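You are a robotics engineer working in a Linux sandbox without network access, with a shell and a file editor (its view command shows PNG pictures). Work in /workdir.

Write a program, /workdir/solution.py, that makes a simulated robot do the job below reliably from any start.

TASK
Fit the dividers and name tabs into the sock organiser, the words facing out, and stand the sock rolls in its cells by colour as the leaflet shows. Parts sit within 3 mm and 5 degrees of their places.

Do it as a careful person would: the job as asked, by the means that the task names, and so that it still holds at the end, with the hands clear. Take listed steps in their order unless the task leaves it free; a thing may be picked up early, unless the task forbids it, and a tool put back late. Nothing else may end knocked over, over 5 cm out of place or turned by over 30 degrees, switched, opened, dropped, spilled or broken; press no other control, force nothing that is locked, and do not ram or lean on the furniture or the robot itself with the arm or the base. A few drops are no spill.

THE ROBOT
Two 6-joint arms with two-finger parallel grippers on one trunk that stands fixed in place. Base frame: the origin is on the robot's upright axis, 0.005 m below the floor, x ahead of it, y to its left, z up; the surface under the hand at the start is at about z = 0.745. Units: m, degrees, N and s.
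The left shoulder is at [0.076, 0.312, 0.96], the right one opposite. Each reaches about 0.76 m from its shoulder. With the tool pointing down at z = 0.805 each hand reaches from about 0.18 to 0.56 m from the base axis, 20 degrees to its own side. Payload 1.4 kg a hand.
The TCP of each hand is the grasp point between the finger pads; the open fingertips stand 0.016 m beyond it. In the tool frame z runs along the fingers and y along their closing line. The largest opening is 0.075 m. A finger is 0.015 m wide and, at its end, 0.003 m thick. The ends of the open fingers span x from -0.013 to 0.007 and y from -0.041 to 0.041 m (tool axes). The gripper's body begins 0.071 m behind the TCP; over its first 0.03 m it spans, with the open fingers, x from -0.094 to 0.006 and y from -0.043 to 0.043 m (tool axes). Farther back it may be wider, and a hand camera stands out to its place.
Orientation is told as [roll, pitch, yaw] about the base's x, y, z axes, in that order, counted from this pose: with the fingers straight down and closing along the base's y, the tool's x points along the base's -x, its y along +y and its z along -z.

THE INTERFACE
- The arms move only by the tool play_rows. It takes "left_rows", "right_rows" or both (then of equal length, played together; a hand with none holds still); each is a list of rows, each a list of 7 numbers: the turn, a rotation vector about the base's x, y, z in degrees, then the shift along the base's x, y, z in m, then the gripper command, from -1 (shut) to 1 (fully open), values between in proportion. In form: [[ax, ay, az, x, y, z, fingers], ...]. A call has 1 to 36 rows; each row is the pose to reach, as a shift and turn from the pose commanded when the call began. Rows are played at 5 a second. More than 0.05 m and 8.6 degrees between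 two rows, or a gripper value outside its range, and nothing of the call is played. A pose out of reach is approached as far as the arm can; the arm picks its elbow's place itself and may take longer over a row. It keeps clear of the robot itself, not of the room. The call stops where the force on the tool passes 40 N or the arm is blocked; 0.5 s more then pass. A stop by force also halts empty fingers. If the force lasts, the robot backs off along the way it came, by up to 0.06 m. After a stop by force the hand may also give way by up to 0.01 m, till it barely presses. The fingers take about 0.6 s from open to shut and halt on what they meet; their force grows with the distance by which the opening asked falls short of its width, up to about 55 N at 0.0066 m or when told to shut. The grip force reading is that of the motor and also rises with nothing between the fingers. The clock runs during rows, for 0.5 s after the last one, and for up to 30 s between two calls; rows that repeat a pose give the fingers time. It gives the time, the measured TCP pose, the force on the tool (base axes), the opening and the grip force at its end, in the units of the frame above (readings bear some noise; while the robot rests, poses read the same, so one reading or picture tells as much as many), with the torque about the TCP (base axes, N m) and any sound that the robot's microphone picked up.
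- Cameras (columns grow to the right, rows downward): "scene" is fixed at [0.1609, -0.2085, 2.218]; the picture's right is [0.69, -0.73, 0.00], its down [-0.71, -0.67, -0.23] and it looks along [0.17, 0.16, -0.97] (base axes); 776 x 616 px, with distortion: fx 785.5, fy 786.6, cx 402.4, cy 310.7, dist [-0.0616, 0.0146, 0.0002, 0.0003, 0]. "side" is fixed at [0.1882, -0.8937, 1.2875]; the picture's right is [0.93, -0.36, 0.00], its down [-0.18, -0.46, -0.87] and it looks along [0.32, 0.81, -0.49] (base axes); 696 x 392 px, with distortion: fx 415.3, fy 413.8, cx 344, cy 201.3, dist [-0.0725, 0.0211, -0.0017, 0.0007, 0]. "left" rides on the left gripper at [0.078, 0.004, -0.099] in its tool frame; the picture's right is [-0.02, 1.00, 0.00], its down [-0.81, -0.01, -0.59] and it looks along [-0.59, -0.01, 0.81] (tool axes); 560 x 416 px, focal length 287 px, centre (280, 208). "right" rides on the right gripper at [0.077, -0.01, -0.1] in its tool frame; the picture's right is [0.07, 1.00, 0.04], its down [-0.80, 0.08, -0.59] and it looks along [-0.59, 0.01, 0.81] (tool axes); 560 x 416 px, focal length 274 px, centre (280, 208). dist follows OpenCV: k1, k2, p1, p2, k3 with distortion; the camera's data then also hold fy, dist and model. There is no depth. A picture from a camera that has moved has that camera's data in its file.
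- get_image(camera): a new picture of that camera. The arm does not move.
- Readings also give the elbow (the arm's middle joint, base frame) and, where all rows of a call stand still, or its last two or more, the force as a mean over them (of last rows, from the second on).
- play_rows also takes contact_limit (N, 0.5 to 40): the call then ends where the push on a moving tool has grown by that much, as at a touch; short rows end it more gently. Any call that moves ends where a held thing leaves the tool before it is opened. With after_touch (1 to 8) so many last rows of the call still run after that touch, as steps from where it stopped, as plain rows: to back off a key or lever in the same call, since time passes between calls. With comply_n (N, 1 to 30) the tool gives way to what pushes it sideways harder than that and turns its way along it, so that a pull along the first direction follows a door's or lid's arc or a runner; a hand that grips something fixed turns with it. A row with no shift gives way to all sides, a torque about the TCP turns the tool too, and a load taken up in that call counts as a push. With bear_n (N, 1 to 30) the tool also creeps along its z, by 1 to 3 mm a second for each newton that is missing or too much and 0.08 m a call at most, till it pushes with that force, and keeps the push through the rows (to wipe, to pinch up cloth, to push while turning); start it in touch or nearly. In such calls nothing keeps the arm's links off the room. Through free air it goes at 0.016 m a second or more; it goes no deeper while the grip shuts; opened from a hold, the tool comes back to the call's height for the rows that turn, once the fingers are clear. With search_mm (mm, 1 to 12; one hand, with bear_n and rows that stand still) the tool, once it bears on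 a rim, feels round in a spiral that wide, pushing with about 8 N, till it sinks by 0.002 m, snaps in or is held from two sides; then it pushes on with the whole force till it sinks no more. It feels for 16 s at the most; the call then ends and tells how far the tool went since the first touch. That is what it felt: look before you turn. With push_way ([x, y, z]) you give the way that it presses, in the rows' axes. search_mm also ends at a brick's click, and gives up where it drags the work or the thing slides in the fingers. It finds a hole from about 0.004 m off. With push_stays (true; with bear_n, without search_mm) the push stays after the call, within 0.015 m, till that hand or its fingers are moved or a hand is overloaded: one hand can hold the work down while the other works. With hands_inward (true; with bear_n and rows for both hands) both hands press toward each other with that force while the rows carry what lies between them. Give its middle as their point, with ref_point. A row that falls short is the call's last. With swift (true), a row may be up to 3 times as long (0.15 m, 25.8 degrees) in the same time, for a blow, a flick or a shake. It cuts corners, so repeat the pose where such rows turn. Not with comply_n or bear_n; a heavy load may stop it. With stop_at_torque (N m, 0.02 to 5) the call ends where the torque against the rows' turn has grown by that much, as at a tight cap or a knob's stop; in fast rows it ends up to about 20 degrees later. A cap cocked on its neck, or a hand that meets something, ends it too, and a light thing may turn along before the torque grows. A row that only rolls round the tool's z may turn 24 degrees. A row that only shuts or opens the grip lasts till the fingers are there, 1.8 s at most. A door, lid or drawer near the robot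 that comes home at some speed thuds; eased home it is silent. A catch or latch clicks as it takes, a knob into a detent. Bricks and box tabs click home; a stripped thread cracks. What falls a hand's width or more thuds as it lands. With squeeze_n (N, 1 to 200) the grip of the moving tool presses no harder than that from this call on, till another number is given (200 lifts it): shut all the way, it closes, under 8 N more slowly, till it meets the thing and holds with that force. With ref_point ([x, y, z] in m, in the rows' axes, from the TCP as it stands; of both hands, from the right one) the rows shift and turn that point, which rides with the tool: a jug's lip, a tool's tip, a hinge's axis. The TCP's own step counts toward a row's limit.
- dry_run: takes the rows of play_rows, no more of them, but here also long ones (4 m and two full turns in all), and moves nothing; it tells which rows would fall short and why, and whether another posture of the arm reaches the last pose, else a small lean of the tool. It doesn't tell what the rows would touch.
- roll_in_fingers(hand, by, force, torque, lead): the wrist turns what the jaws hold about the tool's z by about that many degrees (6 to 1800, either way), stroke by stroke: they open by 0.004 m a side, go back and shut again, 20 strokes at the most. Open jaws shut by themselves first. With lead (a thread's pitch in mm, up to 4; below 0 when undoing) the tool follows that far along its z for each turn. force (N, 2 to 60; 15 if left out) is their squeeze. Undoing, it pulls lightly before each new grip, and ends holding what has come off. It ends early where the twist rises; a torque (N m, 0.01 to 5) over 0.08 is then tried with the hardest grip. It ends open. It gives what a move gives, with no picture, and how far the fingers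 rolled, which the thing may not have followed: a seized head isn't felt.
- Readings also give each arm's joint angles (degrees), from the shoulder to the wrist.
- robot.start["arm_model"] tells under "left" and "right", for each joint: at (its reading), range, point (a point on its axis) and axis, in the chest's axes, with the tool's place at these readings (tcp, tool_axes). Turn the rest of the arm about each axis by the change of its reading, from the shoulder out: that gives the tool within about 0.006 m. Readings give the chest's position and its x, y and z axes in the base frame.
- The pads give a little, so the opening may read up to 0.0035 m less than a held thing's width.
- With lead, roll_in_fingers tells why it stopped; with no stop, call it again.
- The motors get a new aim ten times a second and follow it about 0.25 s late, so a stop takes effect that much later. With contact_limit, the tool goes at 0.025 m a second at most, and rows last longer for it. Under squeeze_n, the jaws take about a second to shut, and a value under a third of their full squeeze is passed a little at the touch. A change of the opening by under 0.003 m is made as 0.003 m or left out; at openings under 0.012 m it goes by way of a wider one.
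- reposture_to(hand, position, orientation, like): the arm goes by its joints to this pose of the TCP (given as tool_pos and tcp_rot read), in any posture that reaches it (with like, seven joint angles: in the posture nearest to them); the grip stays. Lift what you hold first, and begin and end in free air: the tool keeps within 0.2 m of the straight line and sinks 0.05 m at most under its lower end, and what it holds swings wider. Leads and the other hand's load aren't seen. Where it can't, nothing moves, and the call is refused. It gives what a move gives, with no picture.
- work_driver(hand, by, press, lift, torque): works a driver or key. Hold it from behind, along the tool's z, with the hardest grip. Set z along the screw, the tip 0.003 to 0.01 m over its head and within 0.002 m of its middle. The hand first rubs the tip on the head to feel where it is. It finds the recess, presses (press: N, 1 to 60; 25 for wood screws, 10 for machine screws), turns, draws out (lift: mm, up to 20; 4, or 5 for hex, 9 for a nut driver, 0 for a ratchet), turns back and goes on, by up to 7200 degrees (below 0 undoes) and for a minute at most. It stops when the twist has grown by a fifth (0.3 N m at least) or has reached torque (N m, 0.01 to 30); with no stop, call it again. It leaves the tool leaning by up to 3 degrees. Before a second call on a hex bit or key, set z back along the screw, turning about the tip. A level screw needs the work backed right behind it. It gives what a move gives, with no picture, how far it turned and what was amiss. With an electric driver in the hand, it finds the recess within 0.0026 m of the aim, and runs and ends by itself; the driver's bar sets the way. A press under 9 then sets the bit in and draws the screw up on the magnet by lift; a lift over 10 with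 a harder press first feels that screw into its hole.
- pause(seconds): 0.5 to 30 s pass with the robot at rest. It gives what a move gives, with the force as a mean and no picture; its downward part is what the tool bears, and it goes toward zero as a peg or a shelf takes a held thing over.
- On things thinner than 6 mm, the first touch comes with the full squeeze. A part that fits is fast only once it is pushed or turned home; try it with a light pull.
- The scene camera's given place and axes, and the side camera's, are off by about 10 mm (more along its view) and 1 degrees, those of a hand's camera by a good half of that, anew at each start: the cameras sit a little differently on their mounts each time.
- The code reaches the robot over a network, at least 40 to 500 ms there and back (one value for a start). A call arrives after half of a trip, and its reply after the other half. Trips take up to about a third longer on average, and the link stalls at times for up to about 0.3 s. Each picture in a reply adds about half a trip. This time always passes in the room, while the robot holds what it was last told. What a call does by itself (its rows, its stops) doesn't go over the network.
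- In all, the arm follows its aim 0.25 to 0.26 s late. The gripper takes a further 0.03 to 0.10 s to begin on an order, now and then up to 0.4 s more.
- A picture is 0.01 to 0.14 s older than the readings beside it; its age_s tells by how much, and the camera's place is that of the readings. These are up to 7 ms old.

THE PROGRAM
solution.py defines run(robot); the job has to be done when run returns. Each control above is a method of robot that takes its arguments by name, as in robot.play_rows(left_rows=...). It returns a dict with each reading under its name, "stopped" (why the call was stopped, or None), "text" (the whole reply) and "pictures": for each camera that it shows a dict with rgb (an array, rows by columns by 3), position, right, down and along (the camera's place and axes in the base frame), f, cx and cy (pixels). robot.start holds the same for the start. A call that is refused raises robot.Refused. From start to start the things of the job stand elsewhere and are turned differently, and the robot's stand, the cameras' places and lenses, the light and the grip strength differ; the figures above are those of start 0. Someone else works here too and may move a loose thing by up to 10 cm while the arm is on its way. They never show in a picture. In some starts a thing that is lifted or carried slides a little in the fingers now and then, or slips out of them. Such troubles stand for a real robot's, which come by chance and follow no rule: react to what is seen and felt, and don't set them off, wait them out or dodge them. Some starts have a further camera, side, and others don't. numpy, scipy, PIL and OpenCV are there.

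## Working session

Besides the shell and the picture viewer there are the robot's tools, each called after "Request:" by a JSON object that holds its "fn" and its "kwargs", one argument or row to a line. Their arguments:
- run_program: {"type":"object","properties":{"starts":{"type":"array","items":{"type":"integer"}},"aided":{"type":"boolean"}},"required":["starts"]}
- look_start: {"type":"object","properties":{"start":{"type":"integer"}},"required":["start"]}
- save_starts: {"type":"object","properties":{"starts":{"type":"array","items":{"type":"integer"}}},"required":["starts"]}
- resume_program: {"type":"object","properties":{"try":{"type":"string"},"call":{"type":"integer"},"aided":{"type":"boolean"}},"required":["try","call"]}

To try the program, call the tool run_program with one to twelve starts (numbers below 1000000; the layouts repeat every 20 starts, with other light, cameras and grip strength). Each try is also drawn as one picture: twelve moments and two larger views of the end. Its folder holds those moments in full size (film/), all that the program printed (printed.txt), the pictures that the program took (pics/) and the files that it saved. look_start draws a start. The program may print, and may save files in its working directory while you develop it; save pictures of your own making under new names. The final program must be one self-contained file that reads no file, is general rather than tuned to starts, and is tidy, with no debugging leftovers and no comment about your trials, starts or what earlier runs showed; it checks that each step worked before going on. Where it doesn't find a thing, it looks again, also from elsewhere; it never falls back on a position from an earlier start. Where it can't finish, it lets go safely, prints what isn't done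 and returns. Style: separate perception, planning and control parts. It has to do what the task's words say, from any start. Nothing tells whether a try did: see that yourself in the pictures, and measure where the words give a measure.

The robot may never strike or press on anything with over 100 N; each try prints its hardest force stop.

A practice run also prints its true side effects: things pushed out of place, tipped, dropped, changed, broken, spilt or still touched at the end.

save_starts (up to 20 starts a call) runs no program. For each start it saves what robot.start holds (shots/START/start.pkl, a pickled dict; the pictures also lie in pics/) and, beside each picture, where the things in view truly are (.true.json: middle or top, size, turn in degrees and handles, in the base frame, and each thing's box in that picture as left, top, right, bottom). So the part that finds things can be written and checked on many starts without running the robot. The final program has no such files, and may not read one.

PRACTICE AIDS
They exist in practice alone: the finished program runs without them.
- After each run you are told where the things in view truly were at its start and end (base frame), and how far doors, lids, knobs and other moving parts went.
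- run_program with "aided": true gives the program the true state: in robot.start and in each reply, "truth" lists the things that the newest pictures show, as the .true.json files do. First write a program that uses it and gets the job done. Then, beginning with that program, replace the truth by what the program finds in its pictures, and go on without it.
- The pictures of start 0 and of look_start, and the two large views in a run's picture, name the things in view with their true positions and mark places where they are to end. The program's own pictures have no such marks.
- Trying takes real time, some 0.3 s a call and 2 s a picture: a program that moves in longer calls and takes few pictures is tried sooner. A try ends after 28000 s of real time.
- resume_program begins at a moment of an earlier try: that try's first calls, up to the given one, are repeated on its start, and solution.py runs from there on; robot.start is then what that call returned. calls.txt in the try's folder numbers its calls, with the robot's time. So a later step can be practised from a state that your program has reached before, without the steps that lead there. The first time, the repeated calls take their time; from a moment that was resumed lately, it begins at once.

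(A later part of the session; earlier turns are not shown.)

```bash
cd /workdir && ls && wc -l src/* && cat src/f_find.py
```

```text
ba.py
brief.py
build.py
dev.py
e1.py
e10.py
e2.py
e3.py
e4.py
e5.py
e6.py
e7.py
e8.py
e9.py
ed.py
ex1.py
ex2.py
ex3.py
ex4.py
ex5.py
ex6.py
ex7.py
ex7b.py
ex8.py
ex9.py
ex_base.py
full.py
kin0.py
lg.sh
lib0.py
lib1.py
mem.py
mk7.py
par.sh
pics
runs
shots
show.py
sol.py
solution.py
src
start0
t1.py
t10.py
t11.py
t12.py
t13.py
t14.py
t15.py
t16.py
t17.py
t18.py
t19.py
t2.py
t20.py
t21.py
t22.py
t23.py
t24.py
t24b.py
t25.py
t26.py
t27.py
t28.py
t29.py
t3.py
t30.py
t31.py
t32.py
t33.py
t34.py
t35.py
t36.py
t37.py
t38.py
t39.py
t4.py
t40.py
t41.py
t42.py
t43.py
t44.py
t45.py
t46.py
t47.py
t48.py
t49.py
t5.py
t50.py
t51.py
t52.py
t53.py
t54.py
t55.py
t56.py
t57.py
t58.py
t59.py
t6.py
t60.py
t61.py
t62.py
t63.py
t64.py
t65.py
t7.py
t8.py
t9.py
v
zoom.py
   114 src/a_geom.py
    64 src/b_kin.py
   150 src/c_shape.py
   113 src/d_models.py
   299 src/e_fit.py
   226 src/f_find.py
   108 src/g_calib.py
   205 src/h_space.py
   221 src/i_plan.py
    93 src/j_goal.py
   153 src/k_arm.py
   181 src/l_crew.py
    79 src/l_scout.py
   208 src/m_move.py
   149 src/n_job.py
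  2363 total
PLAUSIBLE = 0.42
TRAY_COLOUR = (1, 0.86, 0.78)
WOOD = (30, 0.45)
TINTS = {"red sock roll": (356, 0.6), "pink sock roll": (335, 0.35), "yellow sock roll": (40, 0.63),
         "white sock roll": (0, 0.1), "teal sock roll": (194, 0.46), "blue sock roll": (231, 0.48),
         "orange name tab": (21, 0.66), "yellow name tab": (38, 0.63), "green name tab": (119, 0.4)}


def locate_fixed_camera(view, tray):
    """Finds the tray in a fixed camera's picture and sets that camera's pose in the tray's frame; gives the support."""
    usual = Thing("tray", TRAY, level(0.45, 0.02, 0.745, 0))
    grid = lattice(np.arange(-0.16, 0.16, 0.008), np.arange(-0.2, 0.2, 0.008), np.arange(-15, 16, 1.5) * DEG)
    places, results = usual.pose @ pose(grid * (1, 1, 0), rot(grid * Z)), []
    for place in search(usual, places, spread(3, 3, 8, 0.1, 0.1, 0.5), [Sighting(view, usual, [], 4)], (4, 2.5, 1.5), 8):
        view.pose = inv(place) @ view.told
        fit = refine({view: (view.pose, spread(25, 25, 25, 1, 1, 1))}, [(view, tray)], [], (4, 2.5, 1.5, 1), 2)
        results.append((fit.support()[0], view.pose))
    support, view.pose = max(results, key=lambda result: result[0])
    return support


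def find_slid(thing, view, scenery):
    """The pose in which an overview shows the tray or the organiser; one far from the expected has to fit clearly better."""
    near, far = (Thing(thing.kind, thing.shape, thing.pose) for _ in range(2))
    others = [other for other in scenery if other is not thing]
    fits = {near: refine({near: (thing.pose, spread(0.5, 0.5, 0.01, 0.001, 0.001, 0.2))}, [(view, near)], others, (4, 2.5, 1.5)),
            far: follow(far, [view], others, spread(50, 50, 0.01, 0.001, 0.001, 1.6 / thing.shape.radius), 40000)}
    best = far if fits[far].rank(0.04) > fits[near].rank() else near
    return best.pose if fits[best].support()[0] > PLAUSIBLE and fits[best].merit() > 15 else thing.pose


def locate_hand_camera(view, covariance, landmarks, scenery):
    """Corrects a view's expected pose by the things whose places are known."""
    def fit_from(guess):
        view.pose = guess
        return refine({view: (expected, 4 * covariance)}, [(view, thing) for thing in landmarks], scenery, (4, 2.5, 1.5, 1), 4), view.pose

    expected, doubt = view.pose, np.sqrt(np.diag(covariance))
    sightings = [Sighting(view, thing, scenery, 6) for thing in landmarks]
    results = [fit_from(expected)]
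    if results[0][0].support()[0] < 0.5 or (doubt[:3].max() / 0.2 + doubt[3:].max()) * view.focal[0] > 2.5:
        steps = CHANCE.multivariate_normal(np.zeros(6), 3 * covariance, 5000)
        results += map(fit_from, search(view, nudged(expected, steps), covariance / 9, sightings, (6, 4, 2.5, 1.5), 3))
    fit, view.pose = max(results, key=lambda result: result[0].support()[0])
    return fit


def follow(thing, views, scenery, doubt, count=1500):
    """Finds a thing near the pose in which it is expected."""
    def fit_from(guess):
        thing.pose = guess
        return refine({thing: (expected, doubt)}, [(view, thing) for view in views], scenery, (4, 2.5, 1.5)), thing.pose

    expected = thing.pose
    steps = CHANCE.multivariate_normal(np.zeros(6), doubt, count)
    jitter = doubt / 9 * (1500 / count) ** 0.5
    guesses = search(thing, nudged(expected, steps), jitter, [Sighting(view, thing, scenery) for view in views], (5, 3, 1.5), 3)
    fit, thing.pose = max(map(fit_from, [expected, *guesses]), key=lambda result: result[0].rank())
    return fit


def texture(thing, views, scenery, marks):
    """How well (0 to 1) the views show like edges at the marks on a thing; unseen marks count as a toss-up."""
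    sightings = [s for s in (Sighting(view, thing, scenery, 2, marks) for view in views) if len(s)]
    found = sum(len(s) * s.agreement(inv(s.view.pose) @ thing.pose, np.hypot(1.5, s.wobble)) for s in sightings)
    return (found + 2) / (sum(map(len, sightings)) + 5)


def colours(thing, view, scenery, points):
    """The colours that a view shows at points on a thing, less those that are overexposed."""
    seen = Sighting(view, thing, scenery, 1, (points, np.ones_like(points)))
    rgb = view.sample(view.rgb, view.project(apply(thing.pose, seen.points))) if len(seen) else np.zeros((0, 3))
    return np.vstack([(99, 99, 99), rgb[rgb.max(axis=1) < 250]])


def tint(thing, views, scenery):
    """A thing's colour, judged against the tray's, as a complex number: its angle is the hue, its length the saturation."""
    tray, floor = Thing("tray", TRAY, pose()), lattice(np.arange(-145, 150, 15), np.arange(-405, 410, 15), [0]) * MM
    rgb = np.concatenate([colours(thing, view, scenery, thing.shape.skin(0.002)) / np.median(colours(tray, view, scenery, floor), axis=0)
                          for view in views])
    hue, saturation, _ = cv2.cvtColor((rgb[None] * TRAY_COLOUR).astype(np.float32), cv2.COLOR_RGB2HSV)[0].T
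    vivid = (saturation * np.exp(1j * hue * DEG))[saturation >= np.median(saturation)]
    return complex(np.median(vivid.real), np.median(vivid.imag))


def off_colour(seen, parts):
    """How far a seen tint is from the one that each of some parts should have."""
    hue, saturation = np.transpose([TINTS.get(str(part), WOOD) for part in parts])
    return abs(seen - saturation * np.exp(1j * hue * DEG))


def credence(thing, views, scenery, fit):
    """How sure (0 to 1) a fit is; PLAUSIBLE lies between what true parts and what clutter give."""
    share = fit.support()[0]
    if thing.shape is ROLL:
        return (share + texture(thing, views, scenery, SPIRAL)) / 2
    if thing.shape is TAB:
        facing = [view for view in views if abs(unit(apply(inv(thing.pose), view.pose[:3, 3]))[1]) > 0.35]
        return share - max(texture(thing, facing, scenery, BLANK) - 0.3, 0) / 2
    return share


@dataclass
class Doubt:
    """How far a thing may be from its expected pose: ever wider covariances, each of which has to fit better by the margin."""
    steps: list
    margin: float


UNTOUCHED = Doubt([spread(1.5, 1.5, 0.5, 0.4, 0.4, 1.5), spread(7, 7, 1, 2, 2, 10)], 0.08)
IN_HAND = Doubt([spread(1, 0.7, 1, 0.7, 1, 0.7), spread(10, 0.7, 8, 1, 15, 1), spread(35, 2, 15, 5, 40, 5)], 0.07)
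LET_GO = Doubt([spread(2, 2, 0.3, 0.25, 0.25, 1.5), spread(4, 4, 8, 8, 8, 8)], 0.17)


def track(thing, views, scenery, doubt, tool=None, enough=0.85):
    """Follows a thing within a doubt, which holds in level axes or in those of the tool that has it; gives the credence.

    A wider step is tried unless the credence is enough. Poses that reach into the tray or the organiser count less.
    """
    expected, results, margin = thing.pose, [], max(doubt.margin, 0.16 * (thing.shape is ROLL))
    frame = pose(expected[:3, 3]) if tool is None else tool
    for step, covariance in enumerate(doubt.steps):
        thing.pose = expected
        fit = follow(thing, views, scenery, carried_over(covariance, inv(frame) @ expected), 500 * 5 ** step)
        results.append((fit.rank(margin * step + intrusion(thing, scenery) / 0.01), credence(thing, views, scenery, fit), thing.pose))
        log("      track", step, round(results[-1][0], 1), round(results[-1][1], 2), np.array([fit.support(v) for v in views]).ravel(), between(frame, thing.pose @ inv(expected) @ frame) / np.repeat([MM, DEG], 3))
        _, trust, thing.pose = max(results, key=lambda result: result[0])
        if trust > (PLAUSIBLE + 0.08 if step else enough):
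            break
    return trust


def is_gone(thing, views, scenery):
    """Whether the views show a thing's place well, but not the thing."""
    likeness, others = Thing(thing.kind, thing.shape, thing.pose), [other for other in scenery if other is not thing]
    fit = refine({likeness: (thing.pose, spread(1, 1, 1, 1, 1, 1))}, [(view, likeness) for view in views], others)
    return fit.expected() > 80 and credence(likeness, views, others, fit) < PLAUSIBLE - 0.04


def clearances(thing, local, scenery):
    """How far points of a thing lie outside the table and all other things."""
    points = apply(thing.pose, local)
    apart = [other.shape.distance(apply(inv(other.pose), points), 0.01) for other in scenery if other is not thing]
    return np.min(apart + [points[:, 2] - TABLE], axis=0)


def overlap(thing, scenery):
    """The share of a thing that would lie inside others."""
    return np.mean(clearances(thing, thing.shape.core, scenery) < -0.5 * MM - thing.shape.WOBBLE)


def intrusion(thing, scenery):
    """How much deeper than the models' errors allow a thing would reach into the tray or the organiser."""
    fixtures = [other for other in scenery if other.shape in (TRAY, ORGANISER)]
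    return max(-clearances(thing, thing.shape.skin(0.002), fixtures).min() - MM - 2 * thing.shape.WOBBLE, 0)


def oddity(thing, scenery):
    """How much it speaks against a pose that the thing would lie inside other things, or on nothing."""
    return 3 * overlap(thing, scenery) + max(clearances(thing, thing.shape.skin(0.004), scenery).min() - 3 * MM, 0) / 0.03


def lying_turns(shape, thorough):
    """The rotations in which a shape usually lies on a flat top, or all in which it can, as far as its outline tells them apart."""
    upright, flat = np.eye(3)[None], rot(X * np.pi / 2)
    if shape is TAB:
        return spun(rot([0 * X, X * np.pi / 2, Y * np.pi / 2]), 10, 180)
    if shape is ROLL:
        return np.concatenate([upright, spun(flat, 10, 180)]) if thorough else upright
    return np.concatenate([spun(upright, 1.5, 180), spun(flat, 2)]) if thorough else rot(np.arange(-15, 16)[:, None] * DEG * Z)


def leads(shape, turns, charts, spots, radius, organiser, count):
    """Poses near some spots in which the charts may show a shape, the likeliest first."""
    tile, heights = 0.04, [1, 5, 9, 13, 17] if shape is TAB else [shape.corners[:, 2].max() / MM - 1]
    centres = lattice(np.arange(-0.2, 0.3, tile) + tile / 2, np.arange(-0.6, 0.59, tile) + tile / 2, [0])
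    poses, scores = [], []
    for centre in centres[cKDTree(spots[:, :2]).query(centres[:, :2])[0] < radius]:
        floors = [0, 8, 30, 52] if covers(organiser, centre, tile / 2) else [0]
        grid = lattice(*[np.arange(-tile / 2, tile / 2, 2 * MM)] * 2, np.unique(np.add.outer(floors, heights)) * MM)
        table = sum(chart.sweep(shape, turns, centre + grid, colourful=shape is TAB) for chart in charts)
        best = np.argsort(-table.max(axis=0))[:200]
        poses.append(pose(centre + grid[best], turns[table.argmax(axis=0)[best]]))
        scores.append(table.max(axis=0)[best])
    poses, scores = np.concatenate(poses), np.concatenate(scores)
    for _ in range(count):
        lead = poses[scores.argmax()]
        log("   lead", round(float(scores.max()) - 0.353 * len(charts), 2), (lead[:3, 3] / MM).round())
        scores[shape.distance(apply(inv(lead), poses[:, :3, 3]), 0.03) < 6 * MM + 0.25 * np.ptp(shape.corners[:, 1])] = 0
        yield lead


def pin_down(shape, lead, views, scenery):
    """Fits a shape, or the other divider's, to a lead in close views, whichever way it lies; gives the thing and its credence."""
    results = []

    def attempt(shape, guess, doubt, count):
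        thing = Thing("", shape, guess)
        fit = (follow(thing, views, scenery, doubt, count) if count else
               refine({thing: (guess, doubt)}, [(view, thing) for view in views], scenery, (6, 3, 1.5)))
        trust = credence(thing, views, scenery, fit) - oddity(thing, scenery)
        results.append(((trust - Fit.CLUTTER) * fit.expected(), thing, trust))

    def best():
        return max(results, key=lambda result: result[0])[1:]

    if shape is TAB:
        turns, places = spun(turn_onto(directions(200), Z), 12), lead[:3, 3] + lattice(*[np.arange(-9, 10, 2) * MM] * 3)
        table = sum(Chart(view, []).sweep(shape, turns, places) for view in views)
        for row in np.argsort(-table.max(axis=1))[:20]:
            attempt(TAB, pose(places[table[row].argmax()], turns[row]), spread(4, 4, 4, 15, 15, 15), 0)
        for flipped in best()[0].pose @ pose(rotation=rot(np.eye(3) * np.pi)):
            attempt(TAB, flipped, spread(1, 1, 2, 5, 2, 2), 300)
        return best()
    attempt(shape, lead, spread(3, 3, 3, 2, 2, 2) if shape is ROLL else spread(20, 3, 3, 4, 1, 1.5), 3000)
    if best()[1] < PLAUSIBLE + 0.05:
        nearer = shifted(lead, 0.02 * unit(views[-1].pose[:3, 3] - lead[:3, 3]))
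        attempt(shape, nearer, spread(12, 12, 20, 35, 35, 35) if shape is ROLL else spread(20, 15, 15, 70, 7, 7), 30000)
    if shape is not ROLL:
        for _, board, _ in list(results):
            for kind, flip, shift in itertools.product((SHORT_DIVIDER, LONG_DIVIDER), (0, np.pi), (-1, 0, 1)):
                by_notch = shift * PITCH * MM * (1 if kind is shape else 0.5)
                attempt(kind, board.pose @ pose(by_notch * X, rot(flip * X)), spread(12, 0.7, 0.7, 2, 0.3, 0.3), 200)
    return best()
```

```bash
cd /workdir && cat src/n_job.py src/m_move.py
```

```text
# =============================================================================
# Control: the job
# =============================================================================

class Job:
    """Works through the leaflet. A misplacement of 1 is the task's limit of 3 mm or 5 degrees."""

    TRIES = 12
    LIMIT = 0.95
    PATIENCE = 4000.0

    def __init__(self, robot):
        self.slots = leaflet()
        self.scene = Scene(self.slots)
        self.crew = Crew(robot, self.scene)

    def misplacement(self, part, slot):
        if not part.found or (part.shape, part.colour) != (slot.shape, slot.colour):
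            return np.inf
        off = inv(self.scene.organiser.pose @ slot.pose) @ part.pose
        angle = np.arccos(min(abs(off[2, 2]), 1)) if part.shape is ROLL else gap(handling(part.shape).twins, off)[1].min()
        return max(np.linalg.norm(off[:3, 3]) / (3 * MM), angle / (5 * DEG))

    def shortfall(self, slot):
        return min(self.misplacement(part, slot) for part in self.scene.parts)

    def loose_parts(self, slot):
        """The parts that are found and don't fill any other slot."""
        return [part for part in self.scene.parts
                if part.found and all(self.misplacement(part, other) > 3 for other in self.slots if other is not slot)]

    def planner(self, part, *without):
        ground = self.scene.ground(part, *without)
        return Planner(part, {arm: Space(arm.calibration, ground) for arm in self.crew.arms})

    def survey(self):
        for thorough in (False, True, True):
            if self.scene.missing():
                with tolerated():
                    Scout(self.crew).find_missing(thorough)

    def look_again(self, slot):
        """Finds anew the parts that could fill a slot."""
        for part in self.loose_parts(slot):
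            part.found = np.isinf(self.misplacement(part, slot))
        self.survey()

    def moves(self, slot, failures):
        """Parts and moves (or None) that lead toward filling a slot, the most useful first."""
        goal, loose = Thing("place", slot.shape, self.scene.organiser.pose @ slot.pose), self.loose_parts(slot)
        fitting = [part for part in loose if np.isfinite(self.misplacement(part, slot))]
        for part in loose:
            if any(covers(goal, point) for point in apply(part.pose, part.shape.skin(0.004))):
                if part in fitting:
                    fitting = [part]
                else:
                    yield part, self.planner(part).move_aside()
        for planner in sorted(map(self.planner, fitting), key=lambda planner: planner.effort):
            planner.shun(failures)
            yield planner.part, planner.move_to(goal.pose)
        for part, other in itertools.product(fitting, loose):
            if other is not part and gap(part.pose, other.pose)[0] < 0.15 and self.planner(part, other).move_to(goal.pose):
                yield other, self.planner(other).move_aside()

    def fill(self, slot):
        """Brings a part to a slot, and again if it doesn't sit well; less is asked each time that it was set down there."""
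        failures, asked, looked_again = [], 0.6, False
        for _ in range(self.TRIES):
            if self.shortfall(slot) < min(asked, self.LIMIT) or self.crew.clock > self.PATIENCE:
                return
            log("==", slot, "t", self.crew.clock, round(self.shortfall(slot), 2), "cpu", round(time.process_time()))
            part, move = next(((part, move) for part, move in self.moves(slot, failures) if move), (None, None))
            if not move and (looked_again or self.shortfall(slot) < self.LIMIT):
                return
            looked_again = not move
            if looked_again:
                self.look_again(slot)
                continue
            unseen = len(self.scene.missing())
            failures.append(move)
            with tolerated():
                Transfer(self.crew, part, move).run(wary=len(failures) < 3)
                failures.pop()
                asked += 0.1 * covers(self.scene.organiser, move.place[:3, 3])
            if len(self.scene.missing()) > unseen:
                self.survey()

    def inspect(self):
        """Looks once more at all that lies open in the organiser."""
        scout = Scout(self.crew)
        for part in self.scene.contents():
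            if not self.is_buried(part.shape):
                views = scout.close_views(part, 2) + [scout.overview]
                trust = track(part, views, self.scene.standing(), LET_GO, enough=0.6)
                part.found = trust > Fit.CLUTTER
                log("inspect", part, len(views), round(trust, 2), round(min(self.misplacement(part, slot) for slot in self.slots), 2), (part.pose[:3, 3] / MM).round(1))
        self.survey()

    def in_order(self, slots):
        """The leaflet's order. Among the tabs, those that hang on posts go first, so that the others can be regripped there."""
        def delay(slot):
            tab = next(part for part in self.scene.parts if (part.shape, part.colour) == (TAB, slot.colour))
            return tab.pose[0, 3] - (tab.pose[2, 2] > 0.9)

        for shape, step in itertools.groupby(slots, key=lambda slot: slot.shape):
            yield from sorted(step, key=delay) if shape is TAB else step

    def work(self):
        self.crew.set_up()
        for arm in self.crew.arms:
            self.crew.calibrate(arm)
        self.survey()
        wanting = self.slots
        for limit in (0.75, self.LIMIT, self.LIMIT):
            for slot in self.in_order(wanting):
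                self.fill(slot)
            with tolerated():
                self.inspect()
            wanting = [slot for slot in self.unfilled(limit) if not self.is_buried(slot.shape)]
            if not wanting:
                break

    def unfilled(self, limit=LIMIT):
        return [slot for slot in self.slots if self.shortfall(slot) > limit]

    def is_buried(self, shape):
        """Whether this is the short dividers' shape and a long one already crosses them."""
        return shape is SHORT_DIVIDER and any(self.shortfall(slot) < 3 for slot in self.slots if slot.shape is LONG_DIVIDER)

    def finish(self):
        for arm in self.crew.arms:
            if arm.calibration:
                with tolerated():
                    if arm.load:
                        self.crew.lay_down(arm)
                    self.crew.park(arm)
        for slot in self.unfilled():
            print(f"Not done: the {slot}.")
        if not self.unfilled():
            print("Done: the dividers, name tabs and sock rolls were all seen in their places.")


def run(robot):
    job = Job(robot)
    try:
        with tolerated():
            job.work()
    finally:
        job.finish()
# =============================================================================
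# Control: taking a part and setting it down
# =============================================================================

class Transfer:
    """One move of one part, watched by the other hand's camera."""

    HELD_UP = 4 * MM

    def __init__(self, crew, part, move):
        self.crew, self.scene, self.part, self.move = crew, crew.scene, part, move
        self.arm, self.watcher, self.ways = move.arm, crew.other(move.arm), handling(part.shape)

    def run(self, wary):
        """Carries out the move; a wary one begins only if the part's neighbours are still in their places."""
        arm, move = self.arm, self.move
        arm.grip = move.take.opening
        self.crew.reach(arm, move.take.hover)
        self._post_watcher([move.take.tool, move.take.hover], move.leave, inv(move.grip))
        self._take(self._check_part(wary))
        origin = self.part.pose
        try:
            self._deliver(move.place, move.leave)
        finally:
            if arm.load and self._holds(afresh=True):
                self._put_aside(origin)

    def _post_watcher(self, stops, stance, held):
        """Puts the idle hand where it sees the part come to its place and is out of the working arm's way."""
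        calibration = self.arm.calibration
        stops = calibration.joints(np.array(stops + [stance.hover, stance.tool]))[0]
        way = np.concatenate([np.linspace(a, b, 6) for a, b in zip(stops, stops[1:])])
        space = Space(self.watcher.calibration, self.scene.ground(), arm_balls(calibration.frames(way)).reshape(-1, 3))
        points = apply(stance.hover @ held, self.part.shape.skin(0.01))
        target, points, hand = points.mean(axis=0), points[::len(points) // 30 + 1], hand_parts(stance.hover, self.move.width)

        def rating(_, cameras):
            eyes = cameras[:, :3, 3]
            seen = [1 - np.any([h.shape.hides(apply(inv(h.pose), eye), apply(inv(h.pose), points)) for h in hand], axis=0).mean()
                    for eye in eyes]
            rays, distances = unit(eyes - target), np.linalg.norm(eyes - target, axis=1)
            return seen * (0.4 + abs(rays @ stance.tool[:3, 1])) * np.minimum(rays[:, 2] / 0.6, 1) * 0.3 / distances

        if not self.crew.take_view(self.watcher, target, (0.22, 0.42), rating, space):
            self.crew.park(self.watcher, insist=False)

    def _is_watched(self):
        ahead = apply(inv(self.watcher.tool @ self.watcher.calibration.seat), self.arm.tool[:3, 3])
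        return unit(ahead)[2] > 0.75 and ahead[2] < 0.5

    def _views(self):
        """A picture from the working hand, and one from the other if that sees it, or else an overview."""
        return [self.crew.look(self.arm), self.crew.look(self.watcher) if self._is_watched() else self.crew.overview()]

    def _check_part(self, wary):
        """Looks at the part from above; gives the stance for taking it where it now lies."""
        part, stance, planned, upsets = self.part, self.move.take, self.part.pose, self.scene.upsets
        view = self.crew.look(self.arm)
        if self.scene.upsets > upsets:
            raise Setback("the tray or the organiser has shifted")
        if track(part, [view], self.scene.standing(), UNTOUCHED) < PLAUSIBLE - 0.08 * (not wary):
            part.found = False
            raise Setback(f"the {part} is no longer where it was")
        if part.shape.travel(planned, part.pose) > 6 * MM:
            raise Setback(f"the {part} has shifted")
        neighbours = [other for other in self.scene.parts if other is not part and gap(other.pose, part.pose)[0] < 0.17]
        if wary and self.scene.strike_off(neighbours, [view]):
            raise Setback(f"something near the {part} is no longer where it was")
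        change = part.pose @ inv(planned)
        return Stance(stance.cost, change @ stance.tool, stance.opening, change @ stance.hover)

    def _lower(self, tool):
        """Goes down in short steps, which the soft arm can't press hard; tells whether nothing held it up."""
        arm = self.arm
        top = shifted(tool, unit(Z - tool[2, 1] * tool[:3, 1]) * max(arm.miss(tool)[1], 0) / np.hypot(*tool[:2, 1]))
        for stage in blend(top, tool, np.linspace(0, 1, int(gap(top, tool)[0] / 0.013) + 2)[1:]):
            arm.glide(stage, 0.007)
            log("   stage", (np.array(arm.miss(stage)) / MM).round(1), arm.reading("force"))
            if arm.miss(stage)[0] > 2 * MM or arm.miss(stage)[1] > self.HELD_UP:
                arm.glide(shifted(stage, -MM * Z))
            if arm.miss(stage)[1] > self.HELD_UP:
                log("!! held up", (np.array(arm.miss(stage)) / MM).round(1), arm.miss(tool)[1] / MM)
                return False
        return True

    def _open(self, opening):
        """Opens the fingers, but takes them back from whatever they press on."""
        self.arm.set_grip(opening)
        if self.arm.opening < opening - 2 * MM:
            log("!! jam", opening, self.arm.opening)
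            self.arm.set_grip(self.arm.opening - MM)

    def _take(self, stance):
        arm, part, tool = self.arm, self.part, stance.tool
        depth = apply(part.pose, part.shape.corners)[:, 2].max() - apply(tool, finger_points()[0])[:, 2].min()
        try:
            arm.settle(blend(tool, stance.hover, min((depth + 0.008) / self.ways.lift, 1)), MM, 2 * MM)
            part.found = False
            if not self._lower(tool):
                raise Setback(f"the fingers met something on their way down to the {part}")
            arm.settle(tool, MM, MM, 4)
            arm.set_grip(0, squeeze_n=self.ways.squeeze)
            log("   shut", arm.opening, arm.reading("finger_force"), (np.array(arm.miss(tool)) / MM).round(1))
            if not 0.7 * self.move.width - 1.5 * MM < arm.opening < self.move.width + 1.5 * (MM + part.shape.WOBBLE):
                self._open(stance.opening)
                raise Setback(f"the fingers didn't close on the {part} as they should")
            held = inv(arm.tool) @ part.pose
            held = pose(rotation=turn_onto(held[:3, :3] @ (inv(part.pose) @ tool)[:3, 1], Y)) @ held
            arm.load, arm.held, part.found = part, shifted(held, -held[1, 3] * Y), True
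        finally:
            arm.withdraw(stance.hover)

    def _holds(self, afresh=False):
        """Whether the part is still between the fingers; if not, it counts as missing below the hand."""
        if afresh:
            self.arm.send([self.arm.aim] * 5)
        if self.arm.opening < 0.4 * self.move.width:
            log("!! slipped", self.part, self.arm.opening, (self.arm.tool[:3, 3] / MM).round())
            self.arm.load, self.part.found, self.part.pose = None, False, pose(self.arm.tool[:3, 3] * (1, 1, 0))
        return self.arm.load is not None

    def _measure_load(self):
        """Sees how the part now sits in the fingers; tells whether it was seen."""
        if not self._holds():
            raise Setback(f"the {self.part} has left the fingers")
        arm, part, views = self.arm, self.part, self._views()
        tool = views[0].pose @ inv(arm.calibration.seat)
        part.pose = tool @ arm.held
        seen = track(part, views, self.scene.standing(), IN_HAND, tool) > Fit.CLUTTER
        log("   load", seen, between(inv(arm.held), inv(part.pose) @ arm.tool) / np.repeat([MM, DEG], 3), arm.opening)
        if seen:
            arm.held = inv(arm.tool) @ part.pose
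        return seen

    def _stance_at(self, place):
        """How the part, held as it is, is best set down at a place; turning the hand far has to pay."""
        arm, ways = self.arm, self.ways
        turns = gap(place @ ways.twins @ inv(arm.held), arm.tool)[1]
        near, free = (one_of(stances(self.crew.space(arm), ways, inv(arm.held)[None], np.array([self.move.width]), place,
                                     ways.releases + ways.makeshifts, twins), 0)
                      for twins in (ways.twins[turns == turns.min()], ways.twins))
        return near if near.cost <= free.cost + 1.5 else free

    def _approach(self, stance):
        distance, angle = gap(self.arm.tool, stance.hover)
        if distance > 0.03 or angle > 15 * DEG:
            self._post_watcher([self.arm.tool], stance, self.arm.held)
            self.crew.reach(self.arm, shifted(stance.hover, 6 * MM * Z))
        self.arm.settle(stance.hover, MM, 2 * MM)

    def _deliver(self, place, stance):
        """Brings the part over a place, aims till a further look agrees, and sets it down; if it is held up, a little aside."""
        arm, part, probes = self.arm, self.part, itertools.cycle(self.ways.probes)
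        anchor = self.scene.organiser if covers(self.scene.organiser, place[:3, 3]) else self.scene.tray
        relative, probe = inv(anchor.pose) @ place, next(probes)
        if not self._holds():
            raise Setback(f"the {part} has left the fingers")
        self.crew.reach(arm, shifted(stance.hover, 6 * MM * Z))
        if not self._is_watched():
            self._post_watcher([arm.tool], stance, arm.held)
        for attempt in range(9):
            aimed, upsets, seen = stance.tool, self.scene.upsets, self._measure_load()
            stance = self._stance_at(anchor.pose @ relative @ probe)
            change = part.shape.travel(aimed @ arm.held, stance.tool @ arm.held)
            log("   leave", np.array([stance.cost, change / MM, stance.opening / MM, (stance.tool @ arm.held - place)[2, 3] / MM]))
            if not np.isfinite(stance.cost):
                raise Setback(f"the {part} can't be set down as it now sits in the fingers")
            if not seen:
                self._post_watcher([arm.tool], stance, arm.held)
            self._approach(stance)
            if attempt and seen and change < (4 + attempt) * MM and self.scene.upsets == upsets:
                if self._set_down(stance):
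                    return self._check_placed(anchor.pose @ relative)
                probe = next(probes)
        raise Setback(f"the {part} doesn't go into its place")

    def _set_down(self, stance):
        """Lets the part go only if it has come all the way down; tells whether it has."""
        arm, part = self.arm, self.part
        try:
            if self._lower(stance.tool):
                arm.settle(stance.tool, 0.8 * MM, 1.5 * MM, 4 if part.colour else 1)
                if part.shape is not TAB or arm.miss(stance.tool)[1] < 2.5 * MM:
                    arm.load, part.found = None, False
                    self._open(stance.opening)
        finally:
            arm.withdraw(stance.hover)
        return arm.load is None

    def _check_placed(self, place):
        part = self.part
        part.pose, part.found = place, True
        views = self._views()
        part.found = track(part, views, self.scene.standing(), LET_GO) > PLAUSIBLE - 0.04
        log("   placed", part.found, between(place, part.pose) / np.repeat([MM, DEG], 3))

    def _put_aside(self, origin):
        """Sets the part down where it came from or at a spare place, and at worst lets it go just above the tray."""
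        places = [origin] + spare_places(self.part.shape, self.scene.ground(self.part), 3)
        options = sorted(((self._stance_at(place), place) for place in places), key=lambda option: option[0].cost)
        for stance, place in options[:4]:
            if self.arm.load and np.isfinite(stance.cost):
                with tolerated():
                    self._deliver(place, stance)
        if self.arm.load:
            self.crew.lay_down(self.arm)
```

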